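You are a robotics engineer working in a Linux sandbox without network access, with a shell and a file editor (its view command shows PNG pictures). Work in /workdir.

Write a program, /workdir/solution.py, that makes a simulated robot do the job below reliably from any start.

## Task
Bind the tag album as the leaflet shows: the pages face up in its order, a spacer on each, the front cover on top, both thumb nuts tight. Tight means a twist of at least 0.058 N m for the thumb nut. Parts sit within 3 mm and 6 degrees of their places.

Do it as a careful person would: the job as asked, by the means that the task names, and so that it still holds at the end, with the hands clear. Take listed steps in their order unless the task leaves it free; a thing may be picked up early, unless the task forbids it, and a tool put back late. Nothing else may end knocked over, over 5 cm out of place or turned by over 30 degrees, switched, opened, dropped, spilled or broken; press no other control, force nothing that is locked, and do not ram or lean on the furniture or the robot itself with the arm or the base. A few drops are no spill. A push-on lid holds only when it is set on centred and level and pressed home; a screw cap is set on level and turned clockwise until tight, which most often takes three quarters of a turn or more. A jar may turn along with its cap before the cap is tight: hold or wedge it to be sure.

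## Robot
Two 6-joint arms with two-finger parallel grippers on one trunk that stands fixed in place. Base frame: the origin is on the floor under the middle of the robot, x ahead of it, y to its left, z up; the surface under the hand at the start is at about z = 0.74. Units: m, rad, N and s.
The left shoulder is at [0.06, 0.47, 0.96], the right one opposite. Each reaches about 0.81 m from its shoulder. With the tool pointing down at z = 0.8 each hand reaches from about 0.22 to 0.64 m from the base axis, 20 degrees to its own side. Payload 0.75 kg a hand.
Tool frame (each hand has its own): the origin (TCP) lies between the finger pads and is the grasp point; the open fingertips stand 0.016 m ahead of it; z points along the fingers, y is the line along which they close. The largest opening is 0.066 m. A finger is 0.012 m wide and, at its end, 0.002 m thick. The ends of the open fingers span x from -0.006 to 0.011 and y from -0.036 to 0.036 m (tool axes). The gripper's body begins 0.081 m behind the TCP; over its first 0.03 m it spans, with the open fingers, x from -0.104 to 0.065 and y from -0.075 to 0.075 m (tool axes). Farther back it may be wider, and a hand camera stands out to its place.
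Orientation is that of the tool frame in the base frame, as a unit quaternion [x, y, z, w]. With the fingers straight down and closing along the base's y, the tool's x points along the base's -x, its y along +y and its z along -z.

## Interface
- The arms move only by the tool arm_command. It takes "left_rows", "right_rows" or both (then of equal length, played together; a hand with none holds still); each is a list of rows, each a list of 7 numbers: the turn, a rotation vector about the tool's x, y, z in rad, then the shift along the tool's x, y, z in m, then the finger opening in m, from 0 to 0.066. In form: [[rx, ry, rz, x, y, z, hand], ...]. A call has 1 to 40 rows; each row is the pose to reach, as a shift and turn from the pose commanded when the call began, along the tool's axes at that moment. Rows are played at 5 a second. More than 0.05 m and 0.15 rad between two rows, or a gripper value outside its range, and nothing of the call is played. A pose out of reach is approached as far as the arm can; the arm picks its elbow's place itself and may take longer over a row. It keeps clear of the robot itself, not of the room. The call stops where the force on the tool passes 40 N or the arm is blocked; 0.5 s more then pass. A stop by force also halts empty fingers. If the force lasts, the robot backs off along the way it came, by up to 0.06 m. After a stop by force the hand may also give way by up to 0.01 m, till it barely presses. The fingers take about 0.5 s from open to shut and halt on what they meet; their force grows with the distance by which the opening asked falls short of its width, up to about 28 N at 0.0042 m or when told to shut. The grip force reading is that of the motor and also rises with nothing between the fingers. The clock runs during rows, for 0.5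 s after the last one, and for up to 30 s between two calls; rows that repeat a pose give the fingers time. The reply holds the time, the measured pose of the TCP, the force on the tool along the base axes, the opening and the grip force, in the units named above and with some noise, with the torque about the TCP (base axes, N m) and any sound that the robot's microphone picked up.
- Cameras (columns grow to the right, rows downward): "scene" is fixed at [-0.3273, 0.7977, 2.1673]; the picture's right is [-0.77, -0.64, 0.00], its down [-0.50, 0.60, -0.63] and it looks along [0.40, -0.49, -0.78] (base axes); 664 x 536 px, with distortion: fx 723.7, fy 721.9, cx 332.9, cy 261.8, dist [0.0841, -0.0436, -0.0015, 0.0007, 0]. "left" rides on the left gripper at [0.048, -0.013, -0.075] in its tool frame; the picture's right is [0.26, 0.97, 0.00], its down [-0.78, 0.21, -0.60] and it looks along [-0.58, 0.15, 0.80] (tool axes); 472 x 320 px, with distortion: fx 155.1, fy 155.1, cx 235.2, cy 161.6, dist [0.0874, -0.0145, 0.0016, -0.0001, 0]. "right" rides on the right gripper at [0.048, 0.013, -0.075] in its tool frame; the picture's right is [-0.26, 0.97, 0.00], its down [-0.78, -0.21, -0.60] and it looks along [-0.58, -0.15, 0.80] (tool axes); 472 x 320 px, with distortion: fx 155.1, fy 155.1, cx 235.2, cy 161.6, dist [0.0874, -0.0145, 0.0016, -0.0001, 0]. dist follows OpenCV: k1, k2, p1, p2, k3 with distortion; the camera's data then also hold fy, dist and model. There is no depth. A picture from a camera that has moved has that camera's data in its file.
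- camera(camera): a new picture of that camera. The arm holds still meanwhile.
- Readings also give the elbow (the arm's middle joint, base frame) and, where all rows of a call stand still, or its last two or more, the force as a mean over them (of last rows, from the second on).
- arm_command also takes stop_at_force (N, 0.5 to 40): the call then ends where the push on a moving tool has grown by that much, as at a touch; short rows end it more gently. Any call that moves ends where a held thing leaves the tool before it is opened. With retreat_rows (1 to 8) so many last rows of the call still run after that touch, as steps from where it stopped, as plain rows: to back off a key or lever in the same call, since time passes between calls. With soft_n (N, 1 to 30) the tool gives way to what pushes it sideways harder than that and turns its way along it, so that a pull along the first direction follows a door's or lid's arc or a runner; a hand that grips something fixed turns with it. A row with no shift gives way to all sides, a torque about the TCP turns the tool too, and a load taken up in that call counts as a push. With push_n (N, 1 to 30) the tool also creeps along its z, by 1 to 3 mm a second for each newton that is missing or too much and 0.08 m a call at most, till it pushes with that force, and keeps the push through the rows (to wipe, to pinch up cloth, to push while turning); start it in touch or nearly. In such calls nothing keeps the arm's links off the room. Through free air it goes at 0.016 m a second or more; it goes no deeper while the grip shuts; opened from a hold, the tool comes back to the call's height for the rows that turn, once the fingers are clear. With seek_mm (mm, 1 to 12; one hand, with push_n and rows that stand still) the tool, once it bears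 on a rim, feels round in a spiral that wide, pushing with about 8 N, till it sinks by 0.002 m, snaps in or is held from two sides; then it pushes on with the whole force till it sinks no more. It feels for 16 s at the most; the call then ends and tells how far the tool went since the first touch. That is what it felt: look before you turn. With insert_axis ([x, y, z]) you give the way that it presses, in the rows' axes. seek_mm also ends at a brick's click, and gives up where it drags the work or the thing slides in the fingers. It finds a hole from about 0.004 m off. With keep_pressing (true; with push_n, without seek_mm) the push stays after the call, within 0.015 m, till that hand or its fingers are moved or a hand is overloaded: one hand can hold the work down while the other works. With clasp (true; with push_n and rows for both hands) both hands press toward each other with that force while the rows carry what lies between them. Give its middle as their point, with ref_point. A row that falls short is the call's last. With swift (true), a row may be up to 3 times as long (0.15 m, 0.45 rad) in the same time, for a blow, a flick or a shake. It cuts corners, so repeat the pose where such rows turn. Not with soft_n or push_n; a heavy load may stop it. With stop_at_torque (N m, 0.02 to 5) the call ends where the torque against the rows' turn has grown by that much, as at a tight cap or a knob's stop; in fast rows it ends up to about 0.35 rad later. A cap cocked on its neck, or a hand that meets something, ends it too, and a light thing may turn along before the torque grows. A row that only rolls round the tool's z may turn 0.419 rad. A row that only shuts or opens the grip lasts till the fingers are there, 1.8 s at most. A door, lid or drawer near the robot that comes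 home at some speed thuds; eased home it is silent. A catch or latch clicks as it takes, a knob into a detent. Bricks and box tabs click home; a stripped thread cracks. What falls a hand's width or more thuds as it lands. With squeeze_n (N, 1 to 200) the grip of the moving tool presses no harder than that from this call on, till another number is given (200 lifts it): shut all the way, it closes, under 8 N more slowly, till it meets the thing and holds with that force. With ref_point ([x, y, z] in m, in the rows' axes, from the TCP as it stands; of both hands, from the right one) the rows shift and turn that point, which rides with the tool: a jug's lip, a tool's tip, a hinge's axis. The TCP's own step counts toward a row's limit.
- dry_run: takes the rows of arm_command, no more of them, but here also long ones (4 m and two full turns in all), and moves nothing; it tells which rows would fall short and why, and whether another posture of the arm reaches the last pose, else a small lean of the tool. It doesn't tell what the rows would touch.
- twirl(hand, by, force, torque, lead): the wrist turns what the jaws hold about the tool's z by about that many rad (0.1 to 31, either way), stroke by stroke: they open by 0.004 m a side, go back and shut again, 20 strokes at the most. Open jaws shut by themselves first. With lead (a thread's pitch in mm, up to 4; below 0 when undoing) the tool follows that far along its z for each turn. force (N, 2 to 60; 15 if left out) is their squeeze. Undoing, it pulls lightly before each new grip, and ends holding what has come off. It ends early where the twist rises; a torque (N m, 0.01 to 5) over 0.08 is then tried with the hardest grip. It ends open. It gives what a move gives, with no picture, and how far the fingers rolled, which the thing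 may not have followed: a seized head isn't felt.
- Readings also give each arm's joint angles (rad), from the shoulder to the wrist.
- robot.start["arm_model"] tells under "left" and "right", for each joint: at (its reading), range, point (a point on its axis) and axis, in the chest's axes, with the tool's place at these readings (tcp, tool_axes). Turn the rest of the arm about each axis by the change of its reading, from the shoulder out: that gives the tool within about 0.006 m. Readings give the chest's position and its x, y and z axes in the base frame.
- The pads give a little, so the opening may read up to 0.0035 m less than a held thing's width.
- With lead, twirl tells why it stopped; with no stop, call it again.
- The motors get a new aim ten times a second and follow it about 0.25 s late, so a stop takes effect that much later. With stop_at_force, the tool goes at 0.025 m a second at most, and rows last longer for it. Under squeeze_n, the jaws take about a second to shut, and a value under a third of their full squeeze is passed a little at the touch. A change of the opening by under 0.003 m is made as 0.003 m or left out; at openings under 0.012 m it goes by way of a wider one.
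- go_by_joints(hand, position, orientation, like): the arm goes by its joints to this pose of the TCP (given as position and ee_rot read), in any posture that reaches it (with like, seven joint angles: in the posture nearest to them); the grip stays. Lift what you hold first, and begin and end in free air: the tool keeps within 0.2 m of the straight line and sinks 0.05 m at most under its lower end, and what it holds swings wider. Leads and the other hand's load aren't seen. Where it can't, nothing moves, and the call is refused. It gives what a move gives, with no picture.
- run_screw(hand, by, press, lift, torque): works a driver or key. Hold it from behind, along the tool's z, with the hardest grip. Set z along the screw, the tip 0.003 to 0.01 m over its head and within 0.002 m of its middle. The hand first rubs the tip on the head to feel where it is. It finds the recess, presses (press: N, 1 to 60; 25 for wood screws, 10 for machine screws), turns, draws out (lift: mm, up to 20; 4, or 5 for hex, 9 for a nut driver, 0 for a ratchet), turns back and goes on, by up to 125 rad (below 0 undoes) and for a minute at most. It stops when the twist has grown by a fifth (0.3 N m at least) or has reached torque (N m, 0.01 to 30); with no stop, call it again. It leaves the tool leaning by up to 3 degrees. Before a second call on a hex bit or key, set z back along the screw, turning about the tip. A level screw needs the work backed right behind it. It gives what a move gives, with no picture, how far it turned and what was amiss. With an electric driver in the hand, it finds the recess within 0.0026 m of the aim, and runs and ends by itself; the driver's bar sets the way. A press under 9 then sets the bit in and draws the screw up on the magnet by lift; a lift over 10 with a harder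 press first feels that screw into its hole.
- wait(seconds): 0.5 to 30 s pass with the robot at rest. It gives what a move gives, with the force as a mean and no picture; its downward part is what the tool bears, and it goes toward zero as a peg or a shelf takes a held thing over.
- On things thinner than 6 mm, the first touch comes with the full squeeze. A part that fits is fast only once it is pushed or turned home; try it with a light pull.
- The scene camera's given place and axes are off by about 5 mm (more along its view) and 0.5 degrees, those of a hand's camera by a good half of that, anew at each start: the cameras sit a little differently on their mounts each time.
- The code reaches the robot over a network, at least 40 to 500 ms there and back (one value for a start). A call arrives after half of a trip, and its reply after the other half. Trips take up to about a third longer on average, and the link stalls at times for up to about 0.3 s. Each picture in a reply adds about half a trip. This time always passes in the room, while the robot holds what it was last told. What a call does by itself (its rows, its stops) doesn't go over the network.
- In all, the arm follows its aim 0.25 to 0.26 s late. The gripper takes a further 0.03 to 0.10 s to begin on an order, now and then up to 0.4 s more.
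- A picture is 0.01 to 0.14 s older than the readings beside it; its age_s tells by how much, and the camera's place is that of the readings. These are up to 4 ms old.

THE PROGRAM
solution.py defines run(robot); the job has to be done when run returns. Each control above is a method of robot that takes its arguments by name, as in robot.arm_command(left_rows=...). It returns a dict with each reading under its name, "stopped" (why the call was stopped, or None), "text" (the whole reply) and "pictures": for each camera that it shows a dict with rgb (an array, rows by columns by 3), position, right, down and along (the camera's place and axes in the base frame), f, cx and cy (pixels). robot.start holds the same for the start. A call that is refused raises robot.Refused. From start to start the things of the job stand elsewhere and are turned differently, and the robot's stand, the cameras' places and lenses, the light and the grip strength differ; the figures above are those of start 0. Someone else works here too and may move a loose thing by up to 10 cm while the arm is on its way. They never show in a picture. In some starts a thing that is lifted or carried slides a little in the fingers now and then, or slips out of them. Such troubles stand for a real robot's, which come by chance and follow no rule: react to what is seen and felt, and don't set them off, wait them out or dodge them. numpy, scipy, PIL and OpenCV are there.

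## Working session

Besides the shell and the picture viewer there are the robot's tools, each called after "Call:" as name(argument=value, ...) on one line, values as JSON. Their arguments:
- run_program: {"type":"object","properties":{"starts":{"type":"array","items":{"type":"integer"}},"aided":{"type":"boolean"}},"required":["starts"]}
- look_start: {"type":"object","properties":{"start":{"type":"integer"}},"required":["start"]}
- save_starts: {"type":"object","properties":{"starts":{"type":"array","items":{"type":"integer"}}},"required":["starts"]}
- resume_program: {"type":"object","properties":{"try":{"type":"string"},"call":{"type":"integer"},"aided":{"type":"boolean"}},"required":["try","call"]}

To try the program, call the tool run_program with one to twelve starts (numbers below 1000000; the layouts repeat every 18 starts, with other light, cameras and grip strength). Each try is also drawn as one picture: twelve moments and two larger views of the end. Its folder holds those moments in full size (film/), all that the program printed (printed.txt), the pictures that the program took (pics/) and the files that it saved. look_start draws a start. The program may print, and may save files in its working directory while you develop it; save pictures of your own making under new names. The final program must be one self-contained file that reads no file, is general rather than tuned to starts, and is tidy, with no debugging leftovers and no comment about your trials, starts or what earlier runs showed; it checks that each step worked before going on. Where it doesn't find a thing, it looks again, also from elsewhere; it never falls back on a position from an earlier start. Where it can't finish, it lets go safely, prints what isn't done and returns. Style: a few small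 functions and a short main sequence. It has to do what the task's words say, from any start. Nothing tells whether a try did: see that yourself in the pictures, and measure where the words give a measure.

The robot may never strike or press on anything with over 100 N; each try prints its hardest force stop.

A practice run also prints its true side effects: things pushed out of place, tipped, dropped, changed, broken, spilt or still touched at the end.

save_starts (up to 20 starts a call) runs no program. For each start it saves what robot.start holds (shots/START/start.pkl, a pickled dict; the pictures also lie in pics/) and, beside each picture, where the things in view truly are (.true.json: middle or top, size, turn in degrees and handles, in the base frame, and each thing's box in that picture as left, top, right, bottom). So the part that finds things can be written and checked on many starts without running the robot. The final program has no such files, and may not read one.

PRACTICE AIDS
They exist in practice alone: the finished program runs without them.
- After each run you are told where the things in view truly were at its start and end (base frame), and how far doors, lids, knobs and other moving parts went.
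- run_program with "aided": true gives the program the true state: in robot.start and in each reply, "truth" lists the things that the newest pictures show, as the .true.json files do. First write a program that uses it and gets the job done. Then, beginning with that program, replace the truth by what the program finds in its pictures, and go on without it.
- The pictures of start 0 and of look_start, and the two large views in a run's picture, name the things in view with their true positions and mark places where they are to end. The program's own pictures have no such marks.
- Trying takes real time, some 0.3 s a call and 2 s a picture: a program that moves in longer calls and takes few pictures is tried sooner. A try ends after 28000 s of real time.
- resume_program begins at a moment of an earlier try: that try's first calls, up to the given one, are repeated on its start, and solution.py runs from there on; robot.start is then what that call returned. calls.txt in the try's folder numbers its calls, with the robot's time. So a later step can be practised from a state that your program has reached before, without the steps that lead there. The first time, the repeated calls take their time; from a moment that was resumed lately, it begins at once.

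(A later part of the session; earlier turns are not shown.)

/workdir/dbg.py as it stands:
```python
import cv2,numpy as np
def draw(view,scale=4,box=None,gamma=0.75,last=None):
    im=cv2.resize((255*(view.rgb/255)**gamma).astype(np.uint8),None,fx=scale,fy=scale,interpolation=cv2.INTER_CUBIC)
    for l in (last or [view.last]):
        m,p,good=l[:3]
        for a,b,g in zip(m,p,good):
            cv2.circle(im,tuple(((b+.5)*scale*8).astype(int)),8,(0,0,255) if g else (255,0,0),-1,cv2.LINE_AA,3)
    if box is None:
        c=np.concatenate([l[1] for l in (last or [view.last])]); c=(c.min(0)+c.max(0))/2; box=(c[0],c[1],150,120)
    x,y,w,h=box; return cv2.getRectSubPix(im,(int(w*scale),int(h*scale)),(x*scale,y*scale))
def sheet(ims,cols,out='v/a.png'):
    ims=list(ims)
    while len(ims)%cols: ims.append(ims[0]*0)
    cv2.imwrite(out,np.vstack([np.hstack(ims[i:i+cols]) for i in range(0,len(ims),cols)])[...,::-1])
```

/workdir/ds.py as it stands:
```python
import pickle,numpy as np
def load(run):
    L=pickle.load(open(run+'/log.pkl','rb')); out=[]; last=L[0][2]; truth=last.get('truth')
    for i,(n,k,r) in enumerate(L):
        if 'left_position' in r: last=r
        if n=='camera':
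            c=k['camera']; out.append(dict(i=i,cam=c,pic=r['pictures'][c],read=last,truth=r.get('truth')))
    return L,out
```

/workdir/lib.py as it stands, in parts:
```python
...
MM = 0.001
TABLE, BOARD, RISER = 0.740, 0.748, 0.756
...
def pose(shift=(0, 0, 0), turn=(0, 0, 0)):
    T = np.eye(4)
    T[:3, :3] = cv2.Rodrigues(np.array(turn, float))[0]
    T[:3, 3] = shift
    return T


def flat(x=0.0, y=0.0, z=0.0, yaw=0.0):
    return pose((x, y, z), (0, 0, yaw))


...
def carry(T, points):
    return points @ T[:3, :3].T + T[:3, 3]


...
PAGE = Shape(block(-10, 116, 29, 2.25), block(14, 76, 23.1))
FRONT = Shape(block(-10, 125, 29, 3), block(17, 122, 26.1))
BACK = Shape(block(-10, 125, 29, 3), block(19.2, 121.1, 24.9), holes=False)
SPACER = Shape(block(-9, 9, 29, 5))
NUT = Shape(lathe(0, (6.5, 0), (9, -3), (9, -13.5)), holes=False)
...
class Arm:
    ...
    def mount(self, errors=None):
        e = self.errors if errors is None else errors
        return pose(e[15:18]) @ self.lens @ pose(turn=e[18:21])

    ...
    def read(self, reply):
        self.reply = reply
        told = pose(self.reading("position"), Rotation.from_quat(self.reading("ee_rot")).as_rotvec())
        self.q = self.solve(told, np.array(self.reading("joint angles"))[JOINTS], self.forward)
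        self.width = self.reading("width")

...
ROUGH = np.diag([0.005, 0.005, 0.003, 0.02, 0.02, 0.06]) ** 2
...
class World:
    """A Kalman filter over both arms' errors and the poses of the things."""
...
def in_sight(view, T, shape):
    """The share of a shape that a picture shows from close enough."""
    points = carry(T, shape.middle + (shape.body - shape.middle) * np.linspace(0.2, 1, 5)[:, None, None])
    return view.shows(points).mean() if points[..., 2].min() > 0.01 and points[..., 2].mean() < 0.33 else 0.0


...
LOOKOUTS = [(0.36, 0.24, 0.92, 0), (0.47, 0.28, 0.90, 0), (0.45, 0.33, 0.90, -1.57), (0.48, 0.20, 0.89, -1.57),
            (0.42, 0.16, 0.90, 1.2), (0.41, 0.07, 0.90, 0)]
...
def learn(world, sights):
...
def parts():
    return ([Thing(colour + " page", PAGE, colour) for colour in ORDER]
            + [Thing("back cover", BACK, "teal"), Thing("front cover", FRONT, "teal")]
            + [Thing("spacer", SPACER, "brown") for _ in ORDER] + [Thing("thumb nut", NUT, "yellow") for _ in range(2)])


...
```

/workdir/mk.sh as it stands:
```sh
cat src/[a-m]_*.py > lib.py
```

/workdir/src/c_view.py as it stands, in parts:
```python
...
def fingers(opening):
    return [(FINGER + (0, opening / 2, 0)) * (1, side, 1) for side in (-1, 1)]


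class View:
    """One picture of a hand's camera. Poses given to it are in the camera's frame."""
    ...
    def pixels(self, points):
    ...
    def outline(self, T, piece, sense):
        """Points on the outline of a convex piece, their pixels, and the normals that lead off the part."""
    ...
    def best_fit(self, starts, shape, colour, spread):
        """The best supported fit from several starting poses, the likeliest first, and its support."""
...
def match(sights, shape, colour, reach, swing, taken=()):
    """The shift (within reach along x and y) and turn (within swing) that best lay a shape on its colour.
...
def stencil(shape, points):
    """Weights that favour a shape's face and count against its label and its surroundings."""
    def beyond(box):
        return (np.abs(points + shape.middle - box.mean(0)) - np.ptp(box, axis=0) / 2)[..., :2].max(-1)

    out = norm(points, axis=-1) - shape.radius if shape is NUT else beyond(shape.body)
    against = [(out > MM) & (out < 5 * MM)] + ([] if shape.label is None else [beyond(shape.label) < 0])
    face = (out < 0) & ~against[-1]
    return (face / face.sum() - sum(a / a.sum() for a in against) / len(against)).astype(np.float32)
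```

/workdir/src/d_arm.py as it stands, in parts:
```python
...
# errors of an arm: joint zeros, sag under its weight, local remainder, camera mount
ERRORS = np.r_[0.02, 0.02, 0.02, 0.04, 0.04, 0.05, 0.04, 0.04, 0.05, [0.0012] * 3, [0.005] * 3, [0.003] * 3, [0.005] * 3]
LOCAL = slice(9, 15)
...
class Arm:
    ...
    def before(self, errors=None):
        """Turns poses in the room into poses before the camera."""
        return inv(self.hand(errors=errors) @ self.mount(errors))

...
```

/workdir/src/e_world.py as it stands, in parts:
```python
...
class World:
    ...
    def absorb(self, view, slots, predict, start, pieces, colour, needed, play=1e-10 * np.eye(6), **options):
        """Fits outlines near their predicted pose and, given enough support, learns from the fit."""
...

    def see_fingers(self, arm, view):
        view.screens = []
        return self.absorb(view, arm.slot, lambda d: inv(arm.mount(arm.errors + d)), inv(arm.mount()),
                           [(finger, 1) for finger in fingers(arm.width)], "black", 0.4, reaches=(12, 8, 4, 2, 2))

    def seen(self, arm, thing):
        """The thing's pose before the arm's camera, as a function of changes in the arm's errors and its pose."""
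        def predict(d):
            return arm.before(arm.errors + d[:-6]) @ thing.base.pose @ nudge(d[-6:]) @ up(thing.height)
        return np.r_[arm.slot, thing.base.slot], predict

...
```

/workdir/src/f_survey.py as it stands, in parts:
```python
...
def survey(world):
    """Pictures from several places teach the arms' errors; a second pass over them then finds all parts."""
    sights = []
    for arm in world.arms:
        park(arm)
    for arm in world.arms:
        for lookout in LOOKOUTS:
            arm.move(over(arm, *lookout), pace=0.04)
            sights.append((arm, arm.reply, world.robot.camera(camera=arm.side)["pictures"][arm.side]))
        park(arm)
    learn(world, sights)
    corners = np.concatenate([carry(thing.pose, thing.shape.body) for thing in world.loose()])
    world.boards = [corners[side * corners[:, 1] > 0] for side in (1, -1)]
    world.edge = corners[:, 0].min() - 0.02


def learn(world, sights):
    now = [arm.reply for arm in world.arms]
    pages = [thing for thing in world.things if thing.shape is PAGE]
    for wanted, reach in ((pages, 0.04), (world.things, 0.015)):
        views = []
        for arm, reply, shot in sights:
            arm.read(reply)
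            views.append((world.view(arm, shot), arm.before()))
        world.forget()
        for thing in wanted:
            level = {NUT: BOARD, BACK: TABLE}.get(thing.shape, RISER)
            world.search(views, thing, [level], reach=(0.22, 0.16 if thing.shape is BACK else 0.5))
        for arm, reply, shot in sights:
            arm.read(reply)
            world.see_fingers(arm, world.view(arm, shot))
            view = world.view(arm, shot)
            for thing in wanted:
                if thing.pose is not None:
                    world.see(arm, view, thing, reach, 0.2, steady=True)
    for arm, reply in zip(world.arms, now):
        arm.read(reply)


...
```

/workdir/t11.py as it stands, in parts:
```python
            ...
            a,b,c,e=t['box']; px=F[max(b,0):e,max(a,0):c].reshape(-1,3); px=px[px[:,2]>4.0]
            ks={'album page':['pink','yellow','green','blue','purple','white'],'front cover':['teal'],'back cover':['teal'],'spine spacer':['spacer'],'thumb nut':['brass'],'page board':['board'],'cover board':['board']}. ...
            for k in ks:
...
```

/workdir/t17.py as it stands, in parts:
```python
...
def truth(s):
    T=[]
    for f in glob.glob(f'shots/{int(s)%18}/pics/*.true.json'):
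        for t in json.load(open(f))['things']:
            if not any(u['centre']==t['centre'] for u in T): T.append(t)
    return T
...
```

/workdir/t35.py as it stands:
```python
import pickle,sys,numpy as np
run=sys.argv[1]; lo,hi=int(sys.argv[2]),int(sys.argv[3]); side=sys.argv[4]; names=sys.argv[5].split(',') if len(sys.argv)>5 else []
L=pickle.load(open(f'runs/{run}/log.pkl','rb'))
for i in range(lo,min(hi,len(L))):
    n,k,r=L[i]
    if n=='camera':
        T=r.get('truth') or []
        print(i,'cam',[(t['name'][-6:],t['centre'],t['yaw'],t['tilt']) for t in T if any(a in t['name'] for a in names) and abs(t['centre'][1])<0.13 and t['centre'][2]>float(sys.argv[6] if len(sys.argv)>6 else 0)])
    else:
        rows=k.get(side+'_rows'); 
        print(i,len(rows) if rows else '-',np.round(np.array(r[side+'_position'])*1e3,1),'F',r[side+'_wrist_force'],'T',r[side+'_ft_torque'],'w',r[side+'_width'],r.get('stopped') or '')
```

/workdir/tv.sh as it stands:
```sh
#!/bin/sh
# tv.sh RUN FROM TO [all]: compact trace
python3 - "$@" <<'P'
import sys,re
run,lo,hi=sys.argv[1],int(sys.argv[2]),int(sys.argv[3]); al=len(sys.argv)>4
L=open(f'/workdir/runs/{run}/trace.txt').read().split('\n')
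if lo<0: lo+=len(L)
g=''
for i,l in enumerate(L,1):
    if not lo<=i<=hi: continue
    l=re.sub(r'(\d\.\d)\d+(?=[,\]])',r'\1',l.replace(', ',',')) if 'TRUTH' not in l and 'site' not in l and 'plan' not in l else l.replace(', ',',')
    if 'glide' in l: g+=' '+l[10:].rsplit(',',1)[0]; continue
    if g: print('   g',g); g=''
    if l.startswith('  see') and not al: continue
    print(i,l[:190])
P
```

View /workdir/v/a.png

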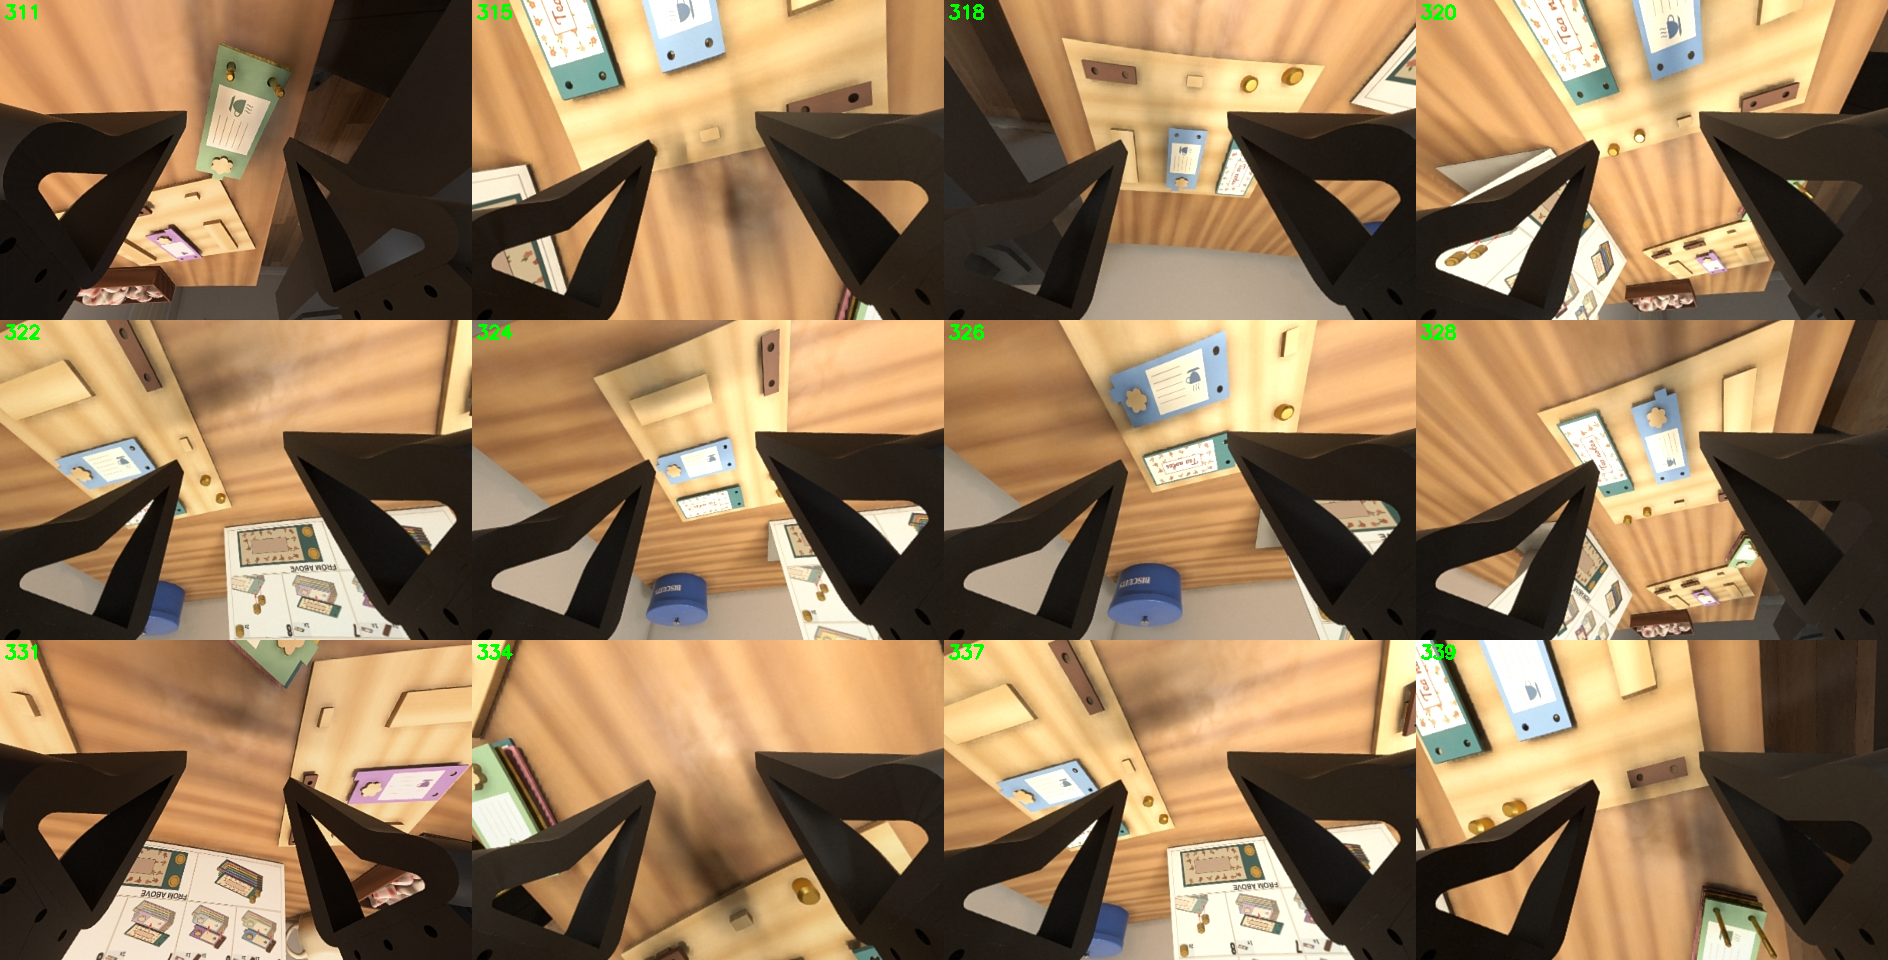

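```bash
cd /workdir && ./tv.sh 034_start1 193 198 all | cut -c1-150;  ./tv.sh 034_start1 37 53 all | cut -c1-150; python3 - <<'E'
import pickle,glob
for f in sorted(glob.glob('/workdir/runs/*/log.pkl')):
    L=pickle.load(open(f,'rb'))
    c=[i for i,(n,k,r) in enumerate(L[:32]) if n=='camera']
    if len(c)>=10: print(f.split('/')[-2],len(L),len(c),'truth' in L[0][2],end=' | ')
E
cat t23.py
```

```text
193    TRUTH [(' cover',[0.298,0.06,0.767],75.0,0),('m page',[0.3,0.06,0.747],73.0,0),('spacer',[0.283,0.006,0.748],-107.0,0),('m page',[0.298,0.06,0.
194 plan spacer left 0.06 [0.0,0.3,0.0] False
195   see spacer [1.0,0.0] None None
196 find spacer True 0.34
197 plan spacer right 0.06 [0.0,0.15,0.0] False
198   see spacer [1.0,0.7] 0.95 [0.3,0.7,2.4,15.0,3.0,-4.7]
37 plan pink page left 0.06 [0.0,0.0,0.0] False
38   see pink page [1.0,0.7] 0.96 [0.3,-0.7,-0.9,-1.9,-0.5,-2.4]
39   see pink page [1.0,0.7] 0.96 [0.3,0.2,-0.3,-1.7,3.7,-0.7]
40   see pink page [1.0,0.7] 0.96 [-0.2,0.2,-0.2,-1.2,1.9,0.5]
   g  0.2,-0.1,13.3 1.0,-0.6,11.7 0.8,-0.2,9.0 1.5,-0.3,7.4 1.2,0.1,5.8 0.8,0.3,3.9 0.1,0.1,2.6 0.3,0.2,2.6 0.6,0.2,2.4
50   see pink page [1.0,0.4] None None
51 find pink page True 0.84
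52 plan pink page left 0.06 [0.0,0.0,0.0] False
53   see pink page [1.0,0.7] 0.98 [-1.0,0.1,-0.9,6.7,-3.4,-4.2]
007_start12 32 12 True | 007_start3 33 12 True | 007_start6 32 12 True | 007_start9 32 12 True | 008_start3 91 12 True | 009_start3 139 12 True | 009_start6 32 12 True | 019_start3 71 13 True | 019_start6 305 13 True | 020_start3 427 13 True | 020_start6 42 13 True | 021_start3 409 13 True | 021_start6 501 13 True | 029_start6 202 10 True | 034_start0 962 13 True | 034_start1 720 13 True | 034_start3 957 13 True | 034_start9 680 13 True | from t17 import *
import pickle
for s in range(18):
    st=pickle.load(open(f'shots/{s}/start.pkl','rb'))
    class R: start=st
    W=World(R,parts()); t0=time.time()
    TT=truth(s)
    used=[]
    for th in W.things:
        t=[t for t in TT if t['name']==NM[th.shape] and t not in used][0]; used.append(t)
        c=t['centre']; th.pose=flat(c[0],c[1],{BACK:TABLE,NUT:BOARD}.get(th.shape,RISER)+th.shape.thick,np.radians(t['yaw']))@pose((-0.0575*(th.shape.label is not None),0,0))
    C=np.concatenate([carry(t.pose,t.shape.body) for t in W.loose()]); W.boards=[C[C[:,1]>0],C[C[:,1]<0]]; W.edge=C[:,0].min()-0.02
    site=work_site(W)
    out=[]
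    was=handy(W,W.album.pose)
    for th in [W.album]+W.loose():
        goal=site if th is W.album else site@pose((0,0.017*(th.shape is NUT)*(1 if th is W.things[12] else -1),0.02+0.04*(th.shape is NUT))); fin=th is not W.album
        L=lambda p:'%s%.2f/%d'%(p[0].side[0],np.arccos(-p[1][2,2]),p[2]*1e3)
        try:
            p=route(W,th,goal,fin)
            if p[4] is not None: th.pose=p[4]; out.append(th.name[:4]+' via %d,%d '%tuple(p[4][:2,3]*100)+L(p)+' '+L(route(W,th,goal,fin)))
            elif th is W.album: out.append(L(p))
        except Trouble: out.append(th.name+' FAIL')
        th.pose=site if th is W.album else None
    print(s,was,round(W.edge,3),np.round(site[:2,3],2)*100,round(heading(site),1),out,round(time.time()-t0,1))
```

```bash
cd /workdir && cat > t39.py <<'E'
"""survey regression: t39.py run…"""
import pickle,sys,time,numpy as np
from lib import *
import lib
NM={PAGE:'album page',FRONT:'front cover',BACK:'back cover',SPACER:'spine spacer',NUT:'thumb nut'}
def load(run):
    L=pickle.load(open(f'runs/{run}/log.pkl','rb'))
    class R: start=L[0][2]
    W=World(R,parts()); S=[]; TT={}
    n=2*len(LOOKOUTS) if int(run[:3])>34 else 12
    for i,(nm,k,r) in enumerate(L):
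        for t in r.get('truth') or []: TT.setdefault((t['name'],tuple(np.round(t['centre'][:2],2))),t)
        if nm=='camera':
            S.append((W.arms[k['camera']=='right'],L[i-1][2],r['pictures'][k['camera']]))
            if len(S)==n: break
    return W,S,list(TT.values())
def err(th,TT):
    if th.pose is None: return 999
    c=carry(th.pose,np.array([0.0575*(th.shape.label is not None),0,0]))
    return min([norm(c[:2]-t['centre'][:2])*1e3 for t in TT if t['name']==NM[th.shape]]+[998])
if __name__=='__main__':
  for run in sys.argv[1:]:
    W,S,TT=load(run); sc={}; orig=W.search
    def s(views,th,*a,**k):
        r=orig(views,th,*a,**k); sc[th]=W.score; return r
    W.search=s; t0=time.time(); learn(W,S)
    print(run,' '.join('%s%.2f/%.0f'%(t.name[:2],sc[t],err(t,TT)) for t in W.things),[(a.errors[15:]*1e3).round().astype(int).tolist() for a in W.arms],round(time.time()-t0))
E
echo "007_start12 007_start3 007_start6 007_start9 034_start0 034_start1" > R.txt; python3 t39.py $(cat R.txt)
```

```text
007_start12 pi0.89/5 ye0.88/4 gr0.84/4 bl0.95/5 pu0.94/4 ba0.68/4 fr0.86/6 sp0.70/5 sp0.70/3 sp0.68/4 sp0.61/4 sp0.59/5 th0.68/6 th0.54/7 [[-7, 0, 10, 0, -1, -10], [-5, -2, 3, 2, 2, -3]] 24
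007_start3 pi0.85/3 ye0.80/3 gr0.87/2 bl0.83/4 pu0.90/2 ba0.52/2 fr0.66/3 sp0.69/1 sp0.63/1 sp0.62/1 sp0.62/3 sp0.60/2 th0.67/4 th0.59/3 [[1, 1, -2, -5, 0, -1], [1, -2, -5, 7, -4, 4]] 23
007_start6 pi0.83/12 ye0.79/14 gr0.83/8 bl0.82/15 pu0.83/10 ba0.50/13 fr0.70/16 sp0.66/9 sp0.65/14 sp0.61/13 sp0.59/11 sp0.58/13 th0.75/16 th0.70/17 [[3, 1, -3, -3, 2, 2], [1, 0, 0, -3, 0, 4]] 22
007_start9 pi0.82/4 ye0.81/5 gr0.78/5 bl0.72/5 pu0.75/5 ba0.45/5 fr0.57/4 sp0.69/5 sp0.66/5 sp0.61/5 sp0.60/5 sp0.55/4 th0.64/4 th0.55/4 [[2, 0, -1, 0, 7, 4], [1, -2, 0, 2, 4, 5]] 22
034_start0 pi0.85/9 ye0.80/6 gr0.87/7 bl0.87/6 pu0.90/7 ba0.53/9 fr0.76/6 sp0.66/6 sp0.66/8 sp0.65/9 sp0.61/5 sp0.59/9 th0.72/7 th0.63/7 [[-1, 0, 2, 0, 0, -4], [-4, 3, 1, 0, -2, -1]] 23
034_start1 pi0.77/19 ye0.81/8 gr0.73/17 bl0.80/9 pu0.69/18 ba0.39/13 fr0.64/9 sp0.68/15 sp0.65/84 sp0.61/10 sp0.54/15 sp0.53/10 th0.64/12 th0.55/11 [[-4, 4, 4, 1, -14, 14], [-3, 1, 2, 3, 5, 6]] 21
```

```bash
cd /workdir && python3 - <<'E'
import re
p='/workdir/src/e_world.py'; s=open(p).read()
old=s[s.index("    def see_fingers"):s.index("    def seen(")]
new='''    def see_fingers(self, arm, shots):
        """The open fingers' silhouette, which all pictures share, tells how the camera sits."""
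        rgb = np.median([shot["rgb"] for shot in shots], 0)
        grey = rgb.mean(-1, keepdims=True)
        view = View(dict(shots[0], rgb=rgb * (grey > 0.6 * np.median(grey[:80]))))
        self.fview = view
        return self.absorb(view, arm.slot, lambda d: inv(arm.mount(arm.errors + d)), inv(arm.mount()),
                           [(finger, 1) for finger in fingers(arm.width)], "black", 0.4, reaches=(16, 12, 8, 4, 2, 2))

'''
s=s.replace(old,new); open(p,'w').write(s)
E
sh mk.sh; cat > t40.py <<'E'
from t39 import *
from dbg import sheet
ims=[]
for run in open('R.txt').read().split():
    W,S,TT=load(run)
    for arm in W.arms:
        arm.read([r for a,r,s in S if a is arm][0])
        ok=W.see_fingers(arm,[s for a,r,s in S if a is arm]); v=W.fview
        print(run,arm.side,ok,round(W.last[0][3],2),(arm.errors[15:]*1e3).round(1),np.sqrt(np.diag(W.spread)[arm.slot[15:]]).round(4)*1e3)
        sc=2; im=cv2.resize((255*(v.shot['rgb']/255)**0.55).astype(np.uint8),None,fx=sc,fy=sc,interpolation=cv2.INTER_CUBIC)
        for f in fingers(arm.width):
            for q in (v.outline(inv(arm.mount()),f,1)[1]+.5)*sc: cv2.circle(im,tuple(q.astype(int)),1,(255,0,0),-1)
        ims.append(im[160:420,240:840])
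sheet(ims,3)
E
python3 t40.py
```

```text
007_start12 left True 0.64 [-7.5  0.1  9.6  0.5 -0.1 -9.1] [0.2 0.4 0.2 3.4 4.1 1.4]
007_start12 right True 0.65 [-4.6 -1.6  2.8  0.9  1.  -2.9] [0.3 0.4 0.2 3.6 4.2 1.5]
007_start3 left True 0.66 [ 0.9  0.6 -1.8 -0.6  1.1 -0.9] [0.3 0.5 0.3 3.9 4.3 1.7]
007_start3 right True 0.63 [ 1.4 -2.  -4.4  3.2 -2.4  4.1] [0.3 0.5 0.3 4.  4.4 1.8]
007_start6 left True 0.64 [ 3.   1.  -3.4 -0.3  0.5  1.8] [0.3 0.5 0.3 4.  4.4 1.8]
007_start6 right True 0.64 [ 0.5 -0.5 -0.4 -0.5 -0.6  2.9] [0.3 0.5 0.3 3.9 4.4 1.7]
007_start9 left True 0.65 [ 1.7  0.6 -1.   1.1  1.3  3.5] [0.3 0.5 0.3 3.9 4.4 1.8]
007_start9 right True 0.66 [ 1.5 -1.5 -0.4  1.2  0.2  4. ] [0.3 0.5 0.3 3.9 4.4 1.8]
034_start0 left True 0.64 [-0.9 -0.1  1.8  1.6  0.7 -3.9] [0.3 0.4 0.3 3.8 4.3 1.7]
034_start0 right True 0.65 [-3.5  2.4  1.   1.1  0.7 -0.8] [0.3 0.4 0.3 3.8 4.2 1.6]
034_start1 left True 0.64 [-2.  -0.5 -2.9  0.5  1.4 -0.4] [0.3 0.5 0.3 3.9 4.3 1.8]
034_start1 right True 0.64 [-2.9  1.5  2.   1.7  1.3  4.7] [0.3 0.4 0.3 3.7 4.3 1.6]
```

View /workdir/v/a.png

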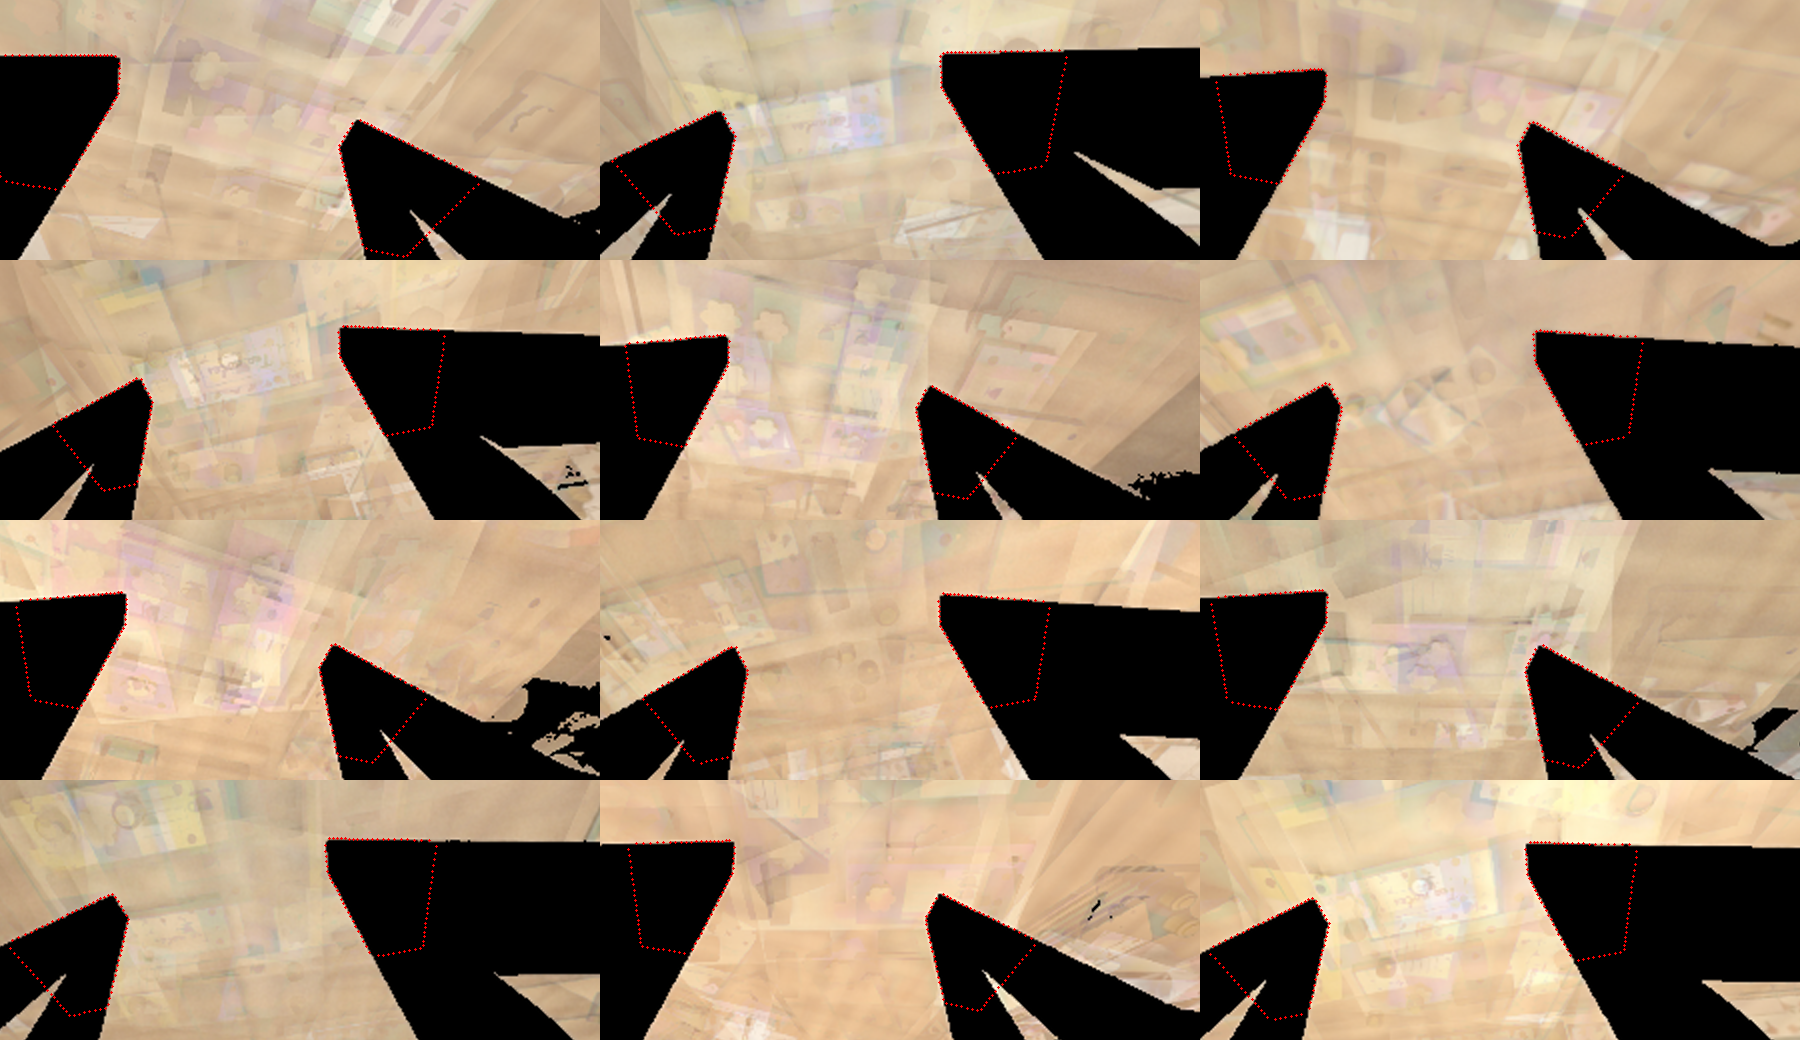

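```bash
cd /workdir && python3 - <<'E'
p='/workdir/src/f_survey.py'; s=open(p).read()
s=s.replace('''        for arm, reply, shot in sights:
            arm.read(reply)
            world.see_fingers(arm, world.view(arm, shot))
            view''','''        for arm in world.arms:
            world.see_fingers(arm, [shot for taker, _, shot in sights if taker is arm])
        for arm, reply, shot in sights:
            arm.read(reply)
            view''')
open(p,'w').write(s)
p='/workdir/src/d_arm.py'; s=open(p).read()
s=s.replace("[0.003] * 3, [0.005] * 3]","[0.004] * 3, [0.005] * 3]"); open(p,'w').write(s)
p='/workdir/src/c_view.py'; s=open(p).read()
s=s.replace('''    face = (out < 0) & ~against[-1]
''','''    face = (out < 0) & (shape.label is None or beyond(shape.label) > 3.2 * MM)
''')
open(p,'w').write(s)
E
sh mk.sh; cat > t41.py <<'E'
from t39 import *
for run in sys.argv[1:]:
    W,S,TT=load(run); learn(W,S); views=[]
    print(run,' '.join('%s/%.0f'%(t.name[:2],err(t,TT)) for t in W.things))
    for arm,reply,shot in S:
        arm.read(reply); views.append((W.view(arm,shot),arm.before()))
    for th,n,level,reach in ((W.things[7],8,RISER,.5),(W.things[12],4,BOARD,.5),(W.things[6],3,RISER,.5),(W.things[5],2,TABLE,.16),(W.things[1],2,RISER,.5),(W.things[0],2,RISER,.5)):
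        shape=th.shape; start=flat(.45,0,level+shape.thick)@pose(-shape.middle); out=''
        taken=[carry(inv(start)@W.things[1].pose,PAGE.body)] if shape is NUT else []
        for k in range(n):
            shift,score=match([(v,b@start) for v,b in views],shape,th.colour,(.22,reach),np.pi,taken)
            taken.append(carry(shift,shape.body)); T=start@shift; sup=[]
            for v,b in views:
                if in_sight(v,b@T,shape)>0.8:
                    sh,sc=match([(v,b@T)],shape,th.colour,0.012,0.12)
                    sup.append(v.best_fit([b@T@sh,b@T],shape,th.colour,ROUGH)[1])
            class X: pose=T; 
            X.shape=shape
            out+=' %s%.2f(%s)'%('' if err(X,TT)<25 else '!',score,','.join('%d'%(100*x) for x in sorted(sup)[::-1][:3]))
        print('  ',th.name[:6],out)
E
(python3 t41.py 007_start12 007_start3 007_start6 > /tmp/a.txt & python3 t41.py 007_start9 034_start0 034_start1 > /tmp/b.txt; wait); cat /tmp/a.txt /tmp/b.txt
```

```text
007_start12 pi/4 ye/0 gr/3 bl/2 pu/3 ba/3 fr/4 sp/2 sp/3 sp/3 sp/2 sp/3 th/4 th/5
   spacer  0.71(95,81,68) 0.70(92,91) 0.70(93,92,86) 0.66(94,91,66) 0.63(91,81,67) !0.53(40) !0.43(48) !0.38(43)
   thumb   0.70(100,100,100) 0.58(100,100,100) !0.40(53,52,44) !0.22()
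   front   1.19(80,67,66) !0.59(81,62) !0.38()
   back c  0.86(92,90) !0.37(36,32)
   yellow  0.94(97) 0.25(100,98,98)
   pink p  0.93(98,97,90) 0.25(100,98,98)
007_start3 pi/3 ye/3 gr/1 bl/4 pu/2 ba/2 fr/4 sp/2 sp/2 sp/3 sp/3 sp/1 th/4 th/4
   spacer  0.69(86,80,72) 0.63(96,90,81) 0.62(88,74,66) 0.62(87,82,66) 0.60(94,93,85) !0.50(33) !0.41(53,50) !0.38(36)
   thumb   0.66(100,100,100) 0.59(100,100,100) !0.45(54,44) !0.17(91)
   front   1.02(74,74,68) !0.65(68,64,48) !0.43()
   back c  0.93(84,79,78) !0.43(34)
   yellow  0.87(98,98) 0.24(96,93,90)
   pink p  0.90(98,77) 0.28(96,90,81)
007_start6 pi/13 ye/14 gr/9 bl/14 pu/11 ba/13 fr/8 sp/10 sp/14 sp/14 sp/12 sp/15 th/15 th/15
   spacer  0.63(95,93,84) 0.62(83,82,78) 0.59(87,67) 0.57(84,84,82) 0.56(84) !0.34() !0.33(3) !0.37(53,31)
   thumb   0.76(100,100,100) 0.69(100,96) !0.49(46,43) !0.14(55,30)
   front   1.07(64) !0.44(67,61) !0.29()
   back c  0.70(86,72) !0.08(25)
   yellow  0.86(98,89) !0.26(34)
   pink p  0.89(94) 0.29(97,86,83)
007_start9 pi/4 ye/2 gr/4 bl/1 pu/4 ba/2 fr/1 sp/2 sp/2 sp/3 sp/3 sp/2 th/2 th/2
   spacer  0.68(91) 0.68(96,94,81) 0.63(87,86,84) 0.59(91,85,76) 0.57(94) !0.43(75,50) !0.33(52) !0.33(62,39)
   thumb   0.66(100,100,100) !0.55(100,88) 0.54(100,100,100) !0.51(47)
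   front   0.89(82,77) !0.55() !0.49(55,47,40)
   back c  0.79(65,62,51) !0.44()
   yellow  0.88(97) !0.30()
   pink p  0.86(97,97,90) 0.33(97,94,91)
034_start0 pi/10 ye/5 gr/7 bl/6 pu/8 ba/10 fr/6 sp/6 sp/9 sp/9 sp/5 sp/10 th/7 th/7
   spacer  0.67(95,90,89) 0.65(93,89,89) 0.64(94,94,89) 0.62(81) 0.61(96,93,85) !0.32(11) !0.31(1) !0.31(8)
   thumb   0.73(100,100,95) 0.63(100,95) !0.48(55,52) 0.16(100,95)
   front   1.12(76,74) !0.61(78,71) !0.34()
   back c  0.91(72) !0.26()
   yellow  0.85(99,96) !0.25(55,47,44)
   pink p  0.92(94,88) 0.27(98,97,96)
034_start1 pi/13 ye/7 gr/12 bl/8 pu/13 ba/9 fr/8 sp/10 sp/11 sp/8 sp/12 sp/8 th/10 th/9
   spacer  0.69(91,89,87) 0.62(90,89,87) 0.62(92,92,92) 0.60(95,70) 0.53(91,91,83) !0.50() !0.47(38) !0.45()
   thumb   0.68(100,100,100) 0.58(100,100,100) !0.53(48,41,38) !0.15(14)
   front   0.99(73,68,65) !0.51(74,71,67) !0.25()
   back c  0.65(94,89,89) !0.46(40,34)
   yellow  0.87(97) !0.24(70,58,53)
   pink p  0.85(98,97,91) 0.36(96,95,92)
```

```bash
cd /workdir && cat > t42.py <<'E'
from t39 import *
from dbg import sheet
W,S,TT=load('007_start9'); learn(W,S); views=[]
for arm,reply,shot in S:
    arm.read(reply); views.append((W.view(arm,shot),arm.before()))
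th=W.things[12]; shape=NUT; start=flat(.45,0,BOARD+shape.thick)
taken=[carry(inv(start)@W.things[1].pose,PAGE.body)]; ims=[]
for k in range(3):
    shift,score=match([(v,b@start) for v,b in views],shape,th.colour,(.22,.5),np.pi,taken)
    taken.append(carry(shift,shape.body)); T=start@shift; print(T[:3,3],score)
    for v,b in views:
        if in_sight(v,b@T,shape)>0.8:
            p=v.pixels((b@T)[:3,3]); ims.append(cv2.resize(cv2.getRectSubPix(np.asarray(v.shot['rgb']),(60,60),tuple(map(float,p))),None,fx=4,fy=4,interpolation=cv2.INTER_CUBIC))
print([t['centre'] for t in TT if 'nut' in t['name']]); sheet(ims,6)
E
python3 t42.py
```

```text
[ 0.52   -0.248   0.7615] 0.6550644636154175
[ 0.644  -0.182   0.7615] 0.5517967939376831
[ 0.466  -0.25    0.7615] 0.5374207496643066
[[0.468, -0.251, 0.755], [0.52, -0.249, 0.755]]
```

View /workdir/v/a.png

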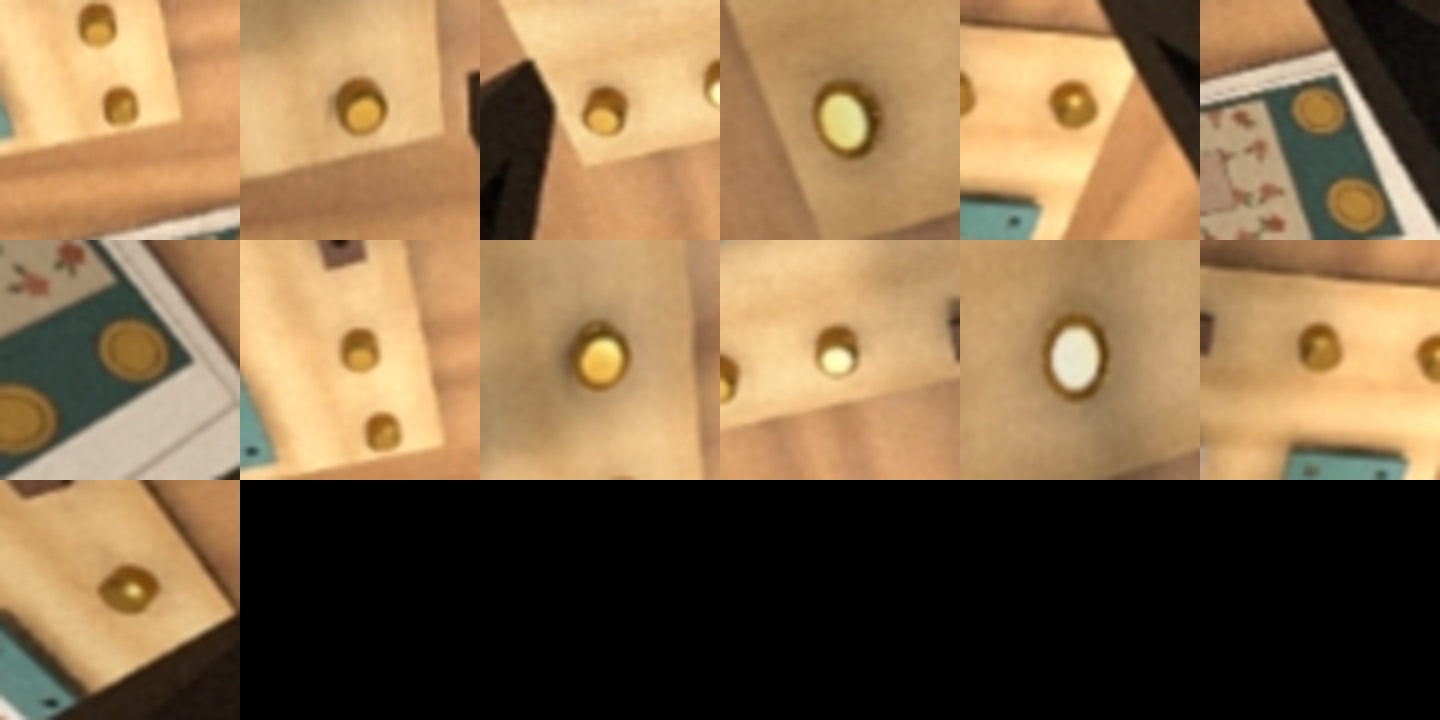

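```bash
cd /workdir && python3 - <<'E'
from t17 import *
import glob
for s in range(18):
    TT=truth(s); g=lambda n:[t for t in TT if n in t['name']]
    lf=g('leaflet'); 
    def edge(t):
        a=np.radians(t['yaw']); c=np.array(t['centre'][:2]); sx,sy=t['size'][:2]
        return np.array([c+u*sx/2*np.array([np.cos(a),np.sin(a)])+v*sy/2*np.array([-np.sin(a),np.cos(a)]) for u in(-1,1) for v in(-1,1)])
    b=[edge(t) for t in g('board')]
    sp=g('spacer'); pb=g('page board')[0]
    a=np.radians(pb['yaw']); d=[(np.array(t['centre'][:2])-pb['centre'][:2])@[np.cos(a),np.sin(a)] for t in sp if t['centre'][1]>0]
    print(s,'nut',max(t['centre'][0] for t in g('nut')),'sp',max(t['centre'][0] for t in sp),'sheet',max(t['centre'][0] for t in g('page')+g('cover') if 'board' not in t['name']),'leaf',edge(lf[0])[np.argsort(edge(lf[0])[:,0])[:2]].round(2).tolist() if lf else None,'boardmax',max(x[:,0].max() for x in b).round(2),np.round(d,3))
E
```

```text
0 nut 0.602 sp 0.569 sheet 0.575 leaf None boardmax 0.62 [0.1 0.1 0.1]
1 nut 0.545 sp 0.551 sheet 0.535 leaf None boardmax 0.61 [0.1 0.1 0.1]
2 nut 0.552 sp 0.515 sheet 0.545 leaf None boardmax 0.61 [0.1 0.1 0.1]
3 nut 0.551 sp 0.519 sheet 0.525 leaf None boardmax 0.57 [0.1 0.1 0.1]
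4 nut 0.515 sp 0.49 sheet 0.498 leaf None boardmax 0.55 [0.1 0.1 0.1]
5 nut 0.602 sp 0.607 sheet 0.61 leaf None boardmax 0.66 [0.1 0.1 0.1]
6 nut 0.607 sp 0.608 sheet 0.6 leaf None boardmax 0.66 [0.1 0.1 0.1]
7 nut 0.558 sp 0.557 sheet 0.531 leaf None boardmax 0.61 [0.1 0.1 0.1]
8 nut 0.602 sp 0.582 sheet 0.577 leaf None boardmax 0.63 [0.1 0.1 0.1]Traceback (most recent call last):
  File "<stdin>", line 10, in <module>
IndexError: list index out of range
```

```bash
cd /workdir && ./tv.sh 034_start1 312 400 | cut -c1-220 | head -40;  python3 t35.py 034_start1 358 384 right spacer 0.766 | cut -c1-150
```

```text
   g  -0.5,0.7,2.6 -0.4,0.6,0.4
315 take spacer right [-0.3,0.4,-0.7,5.0,10.2,0.6]
316 width 57.6
317 in hand spacer 0.96 [-0.0,0.2,-0.2,4.7,-15.6,1.8]
318 in hand spacer 0.85 [-0.2,-0.1,-1.4,3.1,0.6,2.2]
321 album moved [-2.4,-0.6,-0.0,-0.0,-0.2,-19.7]
   g  0.4,-1.7,8.0 0.0,0.5,7.5 0.2,1.5,6.2 0.3,0.3,2.7 -0.5,0.3,1.1 1.3,-0.2,-1.2 -1.4,-0.0,-5.0
329 in hand spacer 0.86 [-0.2,-0.0,-1.3,-4.9,8.8,1.5]
330 depth 3.0 [-1.2,-0.1,-4.9,3.3] [-0.0,0.2,0.1,-8.0,8.1,-0.7]
   g  -1.2,-0.1,-4.9 -0.5,-0.8,-7.5 1.1,0.9,-7.2 -0.3,-0.5,-9.7
335 in hand spacer 0.93 [-0.2,0.4,-0.8,-10.0,-25.0,4.3]
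336 depth 8.0 [0.1,-0.7,-9.2,4.4] [0.1,0.4,0.5,-5.2,-33.8,2.7]
   g  0.1,-0.7,-9.2 -0.4,-0.9,-12.3 0.4,1.5,-12.9 0.5,1.6,-13.0 0.9,2.0,-13.0
342 in hand spacer 0.76 [-0.4,0.3,-0.7,9.8,75.4,7.5]
343 depth 17.0 [0.9,2.3,-12.8,-0.3] [-0.2,-0.1,0.1,20.0,100.4,3.4]
344 in hand spacer 0.84 [-0.2,-0.1,-0.8,6.4,-77.4,1.6]
347 album moved [-0.6,0.4,-0.0,-0.1,-0.1,-22.7]
348 in hand spacer 0.87 [0.0,0.1,-0.0,9.3,-25.1,-0.0]
351 album moved [-0.7,-0.2,-0.0,0.0,-0.1,4.3]
   g  -1.5,-3.2,4.8 0.2,1.1,4.2 0.3,0.6,3.1 -0.3,0.2,-0.5 -0.7,-0.5,-3.8
357 in hand spacer 0.9 [-0.3,0.3,-0.5,0.7,-25.6,3.5]
358 depth 3.0 [-0.5,-0.4,-4.5,5.8] [-0.3,0.2,-0.5,-8.6,-0.5,3.6]
   g  -0.5,-0.4,-4.5 -0.4,-0.4,-7.7 -0.4,0.3,-8.6
362 in hand spacer 0.89 [-0.1,0.3,0.2,-2.2,-36.4,5.7]
363 depth 8.0 [-0.5,0.1,-7.9,4.4] [0.2,-0.0,0.7,-2.9,-10.7,2.3]
   g  -0.5,0.1,-7.9 0.3,0.8,-10.2 0.3,1.3,-11.4 1.2,0.9,-11.3 1.1,1.6,-11.2 1.2,1.4,-11.4
370 in hand spacer 0.87 [-0.2,0.2,-1.2,-7.7,7.7,6.4]
371 depth 17.0 [1.1,1.5,-12.8,-7.5] [-0.1,-0.1,-1.4,-5.4,44.1,0.8]
372 in hand spacer 0.92 [-0.3,0.1,-0.5,-0.1,-102.2,2.5]
375 album moved [-0.1,-0.1,-0.0,0.0,-0.1,-1.7]
   g  -1.3,0.5,5.1 -1.0,0.4,3.8 -0.9,0.1,2.1 -0.2,0.6,0.3 0.1,-0.0,-2.7 1.1,-1.0,-4.2
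382 in hand spacer 0.87 [-0.2,0.3,-1.3,-6.4,-9.8,1.5]
383 depth 3.0 [1.3,-1.2,-5.1,-2.5] [0.0,0.2,-0.8,-6.3,92.4,-0.7]
   g  1.3,-1.2,-5.1 0.2,-0.1,-8.2
386 in hand spacer 0.88 [-0.2,0.3,-1.4,-15.7,-13.7,6.2]
387 depth 8.0 [0.2,-0.1,-8.4,3.9] [0.0,0.0,-0.1,-9.3,-3.9,4.8]
   g  0.2,-0.1,-8.4 -0.7,-1.0,-11.6 0.0,0.1,-12.7 0.7,1.2,-12.8 0.8,1.0,-13.0 0.8,1.5,-13.0
394 in hand spacer 0.89 [0.0,0.5,-0.7,-15.3,28.8,2.5]
395 depth 17.0 [0.8,1.1,-12.4,-9.3] [0.2,0.2,0.7,0.6,42.5,-3.4]
396 in hand spacer 0.86 [-0.3,0.1,-0.7,-4.1,-66.7,1.8]
358 4 [279.6  -8.2 816.8] F [-0.6, -4.4, 2.4] T [-0.16, 0.15, 0.04] w 0.0576 
359 4 [279.8  -7.2 815.5] F [-0.2, -3.1, 2.6] T [-0.02, 0.05, 0.02] w 0.0576 
360 4 [279.9  -8.3 812.2] F [-1.4, -1.8, 1.4] T [0.02, -0.01, 0.01] w 0.0576 
361 4 [279.2  -8.4 810.6] F [-1.3, -2.7, 3.0] T [-0.11, 0.01, 0.02] w 0.0576 
362 4 [280.8  -8.8 808.3] F [-0.7, -3.3, 2.6] T [-0.11, 0.12, 0.02] w 0.0576 
363 4 [278.3  -8.6 804.6] F [-2.1, -5.6, 1.8] T [0.0, 0.07, -0.01] w 0.0576 
364 cam [('spacer', [0.28, 0.006, 0.792], 72.0, 1)]
365 4 [279.   -9.2 802.1] F [-3.1, -6.3, 2.5] T [-0.06, 0.11, -0.01] w 0.0576 
366 4 [280.5  -7.6 802.2] F [-0.5, -0.9, 2.9] T [-0.19, 0.16, 0.03] w 0.0576 
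367 4 [279.2  -8.9 799.9] F [-1.6, -2.6, 3.3] T [-0.06, 0.07, -0.03] w 0.0576 
368 cam [('spacer', [0.281, 0.006, 0.787], 72.0, 1)]
369 4 [278.7  -9.1 796.9] F [-1.8, -5.1, 2.9] T [-0.16, 0.14, 0.02] w 0.0576 
370 4 [279.4  -6.7 796.1] F [-0.3, -2.9, 4.8] T [-0.16, 0.14, 0.07] w 0.0576 
371 4 [279.5  -6.6 796. ] F [-2.7, -5.7, 7.8] T [0.05, 0.18, 0.02] w 0.0576 
372 4 [279.9  -6.2 796. ] F [-1.1, -2.4, 10.1] T [-0.11, 0.21, 0.11] w 0.0576 
373 cam [('spacer', [0.282, 0.009, 0.784], 72.0, 1)]
374 14 [279.6  -8.9 813.4] F [0.2, 0.0, -5.2] T [0.16, -0.08, -0.02] w 0.0576 
375 7 [275.5 -23.5 821.9] F [3.5, 8.1, -4.5] T [0.17, -0.13, -0.04] w 0.0576 
376 cam [('spacer', [0.277, -0.009, 0.809], 72.0, 4)]
377 6 [272.3 -26.8 815.9] F [4.1, 6.6, -4.5] T [-0.2, 0.09, 0.05] w 0.0576 
378 cam [('spacer', [0.275, -0.011, 0.805], 71.0, 4)]
379 8 [276.9 -13.1 812. ] F [-3.2, -6.8, 2.0] T [0.17, -0.11, -0.04] w 0.0576 
380 4 [278.6  -8.9 811.2] F [-0.6, -3.2, 2.8] T [-0.07, 0.06, -0.01] w 0.0576 
381 4 [278.6  -9.3 810.1] F [-2.0, -4.7, 1.1] T [0.16, -0.1, -0.04] w 0.0576 
382 4 [278.1  -9.7 806.6] F [-0.9, -3.7, 1.8] T [-0.01, 0.07, 0.0] w 0.0576 
383 4 [277.7 -10.3 803.4] F [-2.3, -4.8, 2.6] T [-0.16, 0.07, 0.05] w 0.0576 
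```

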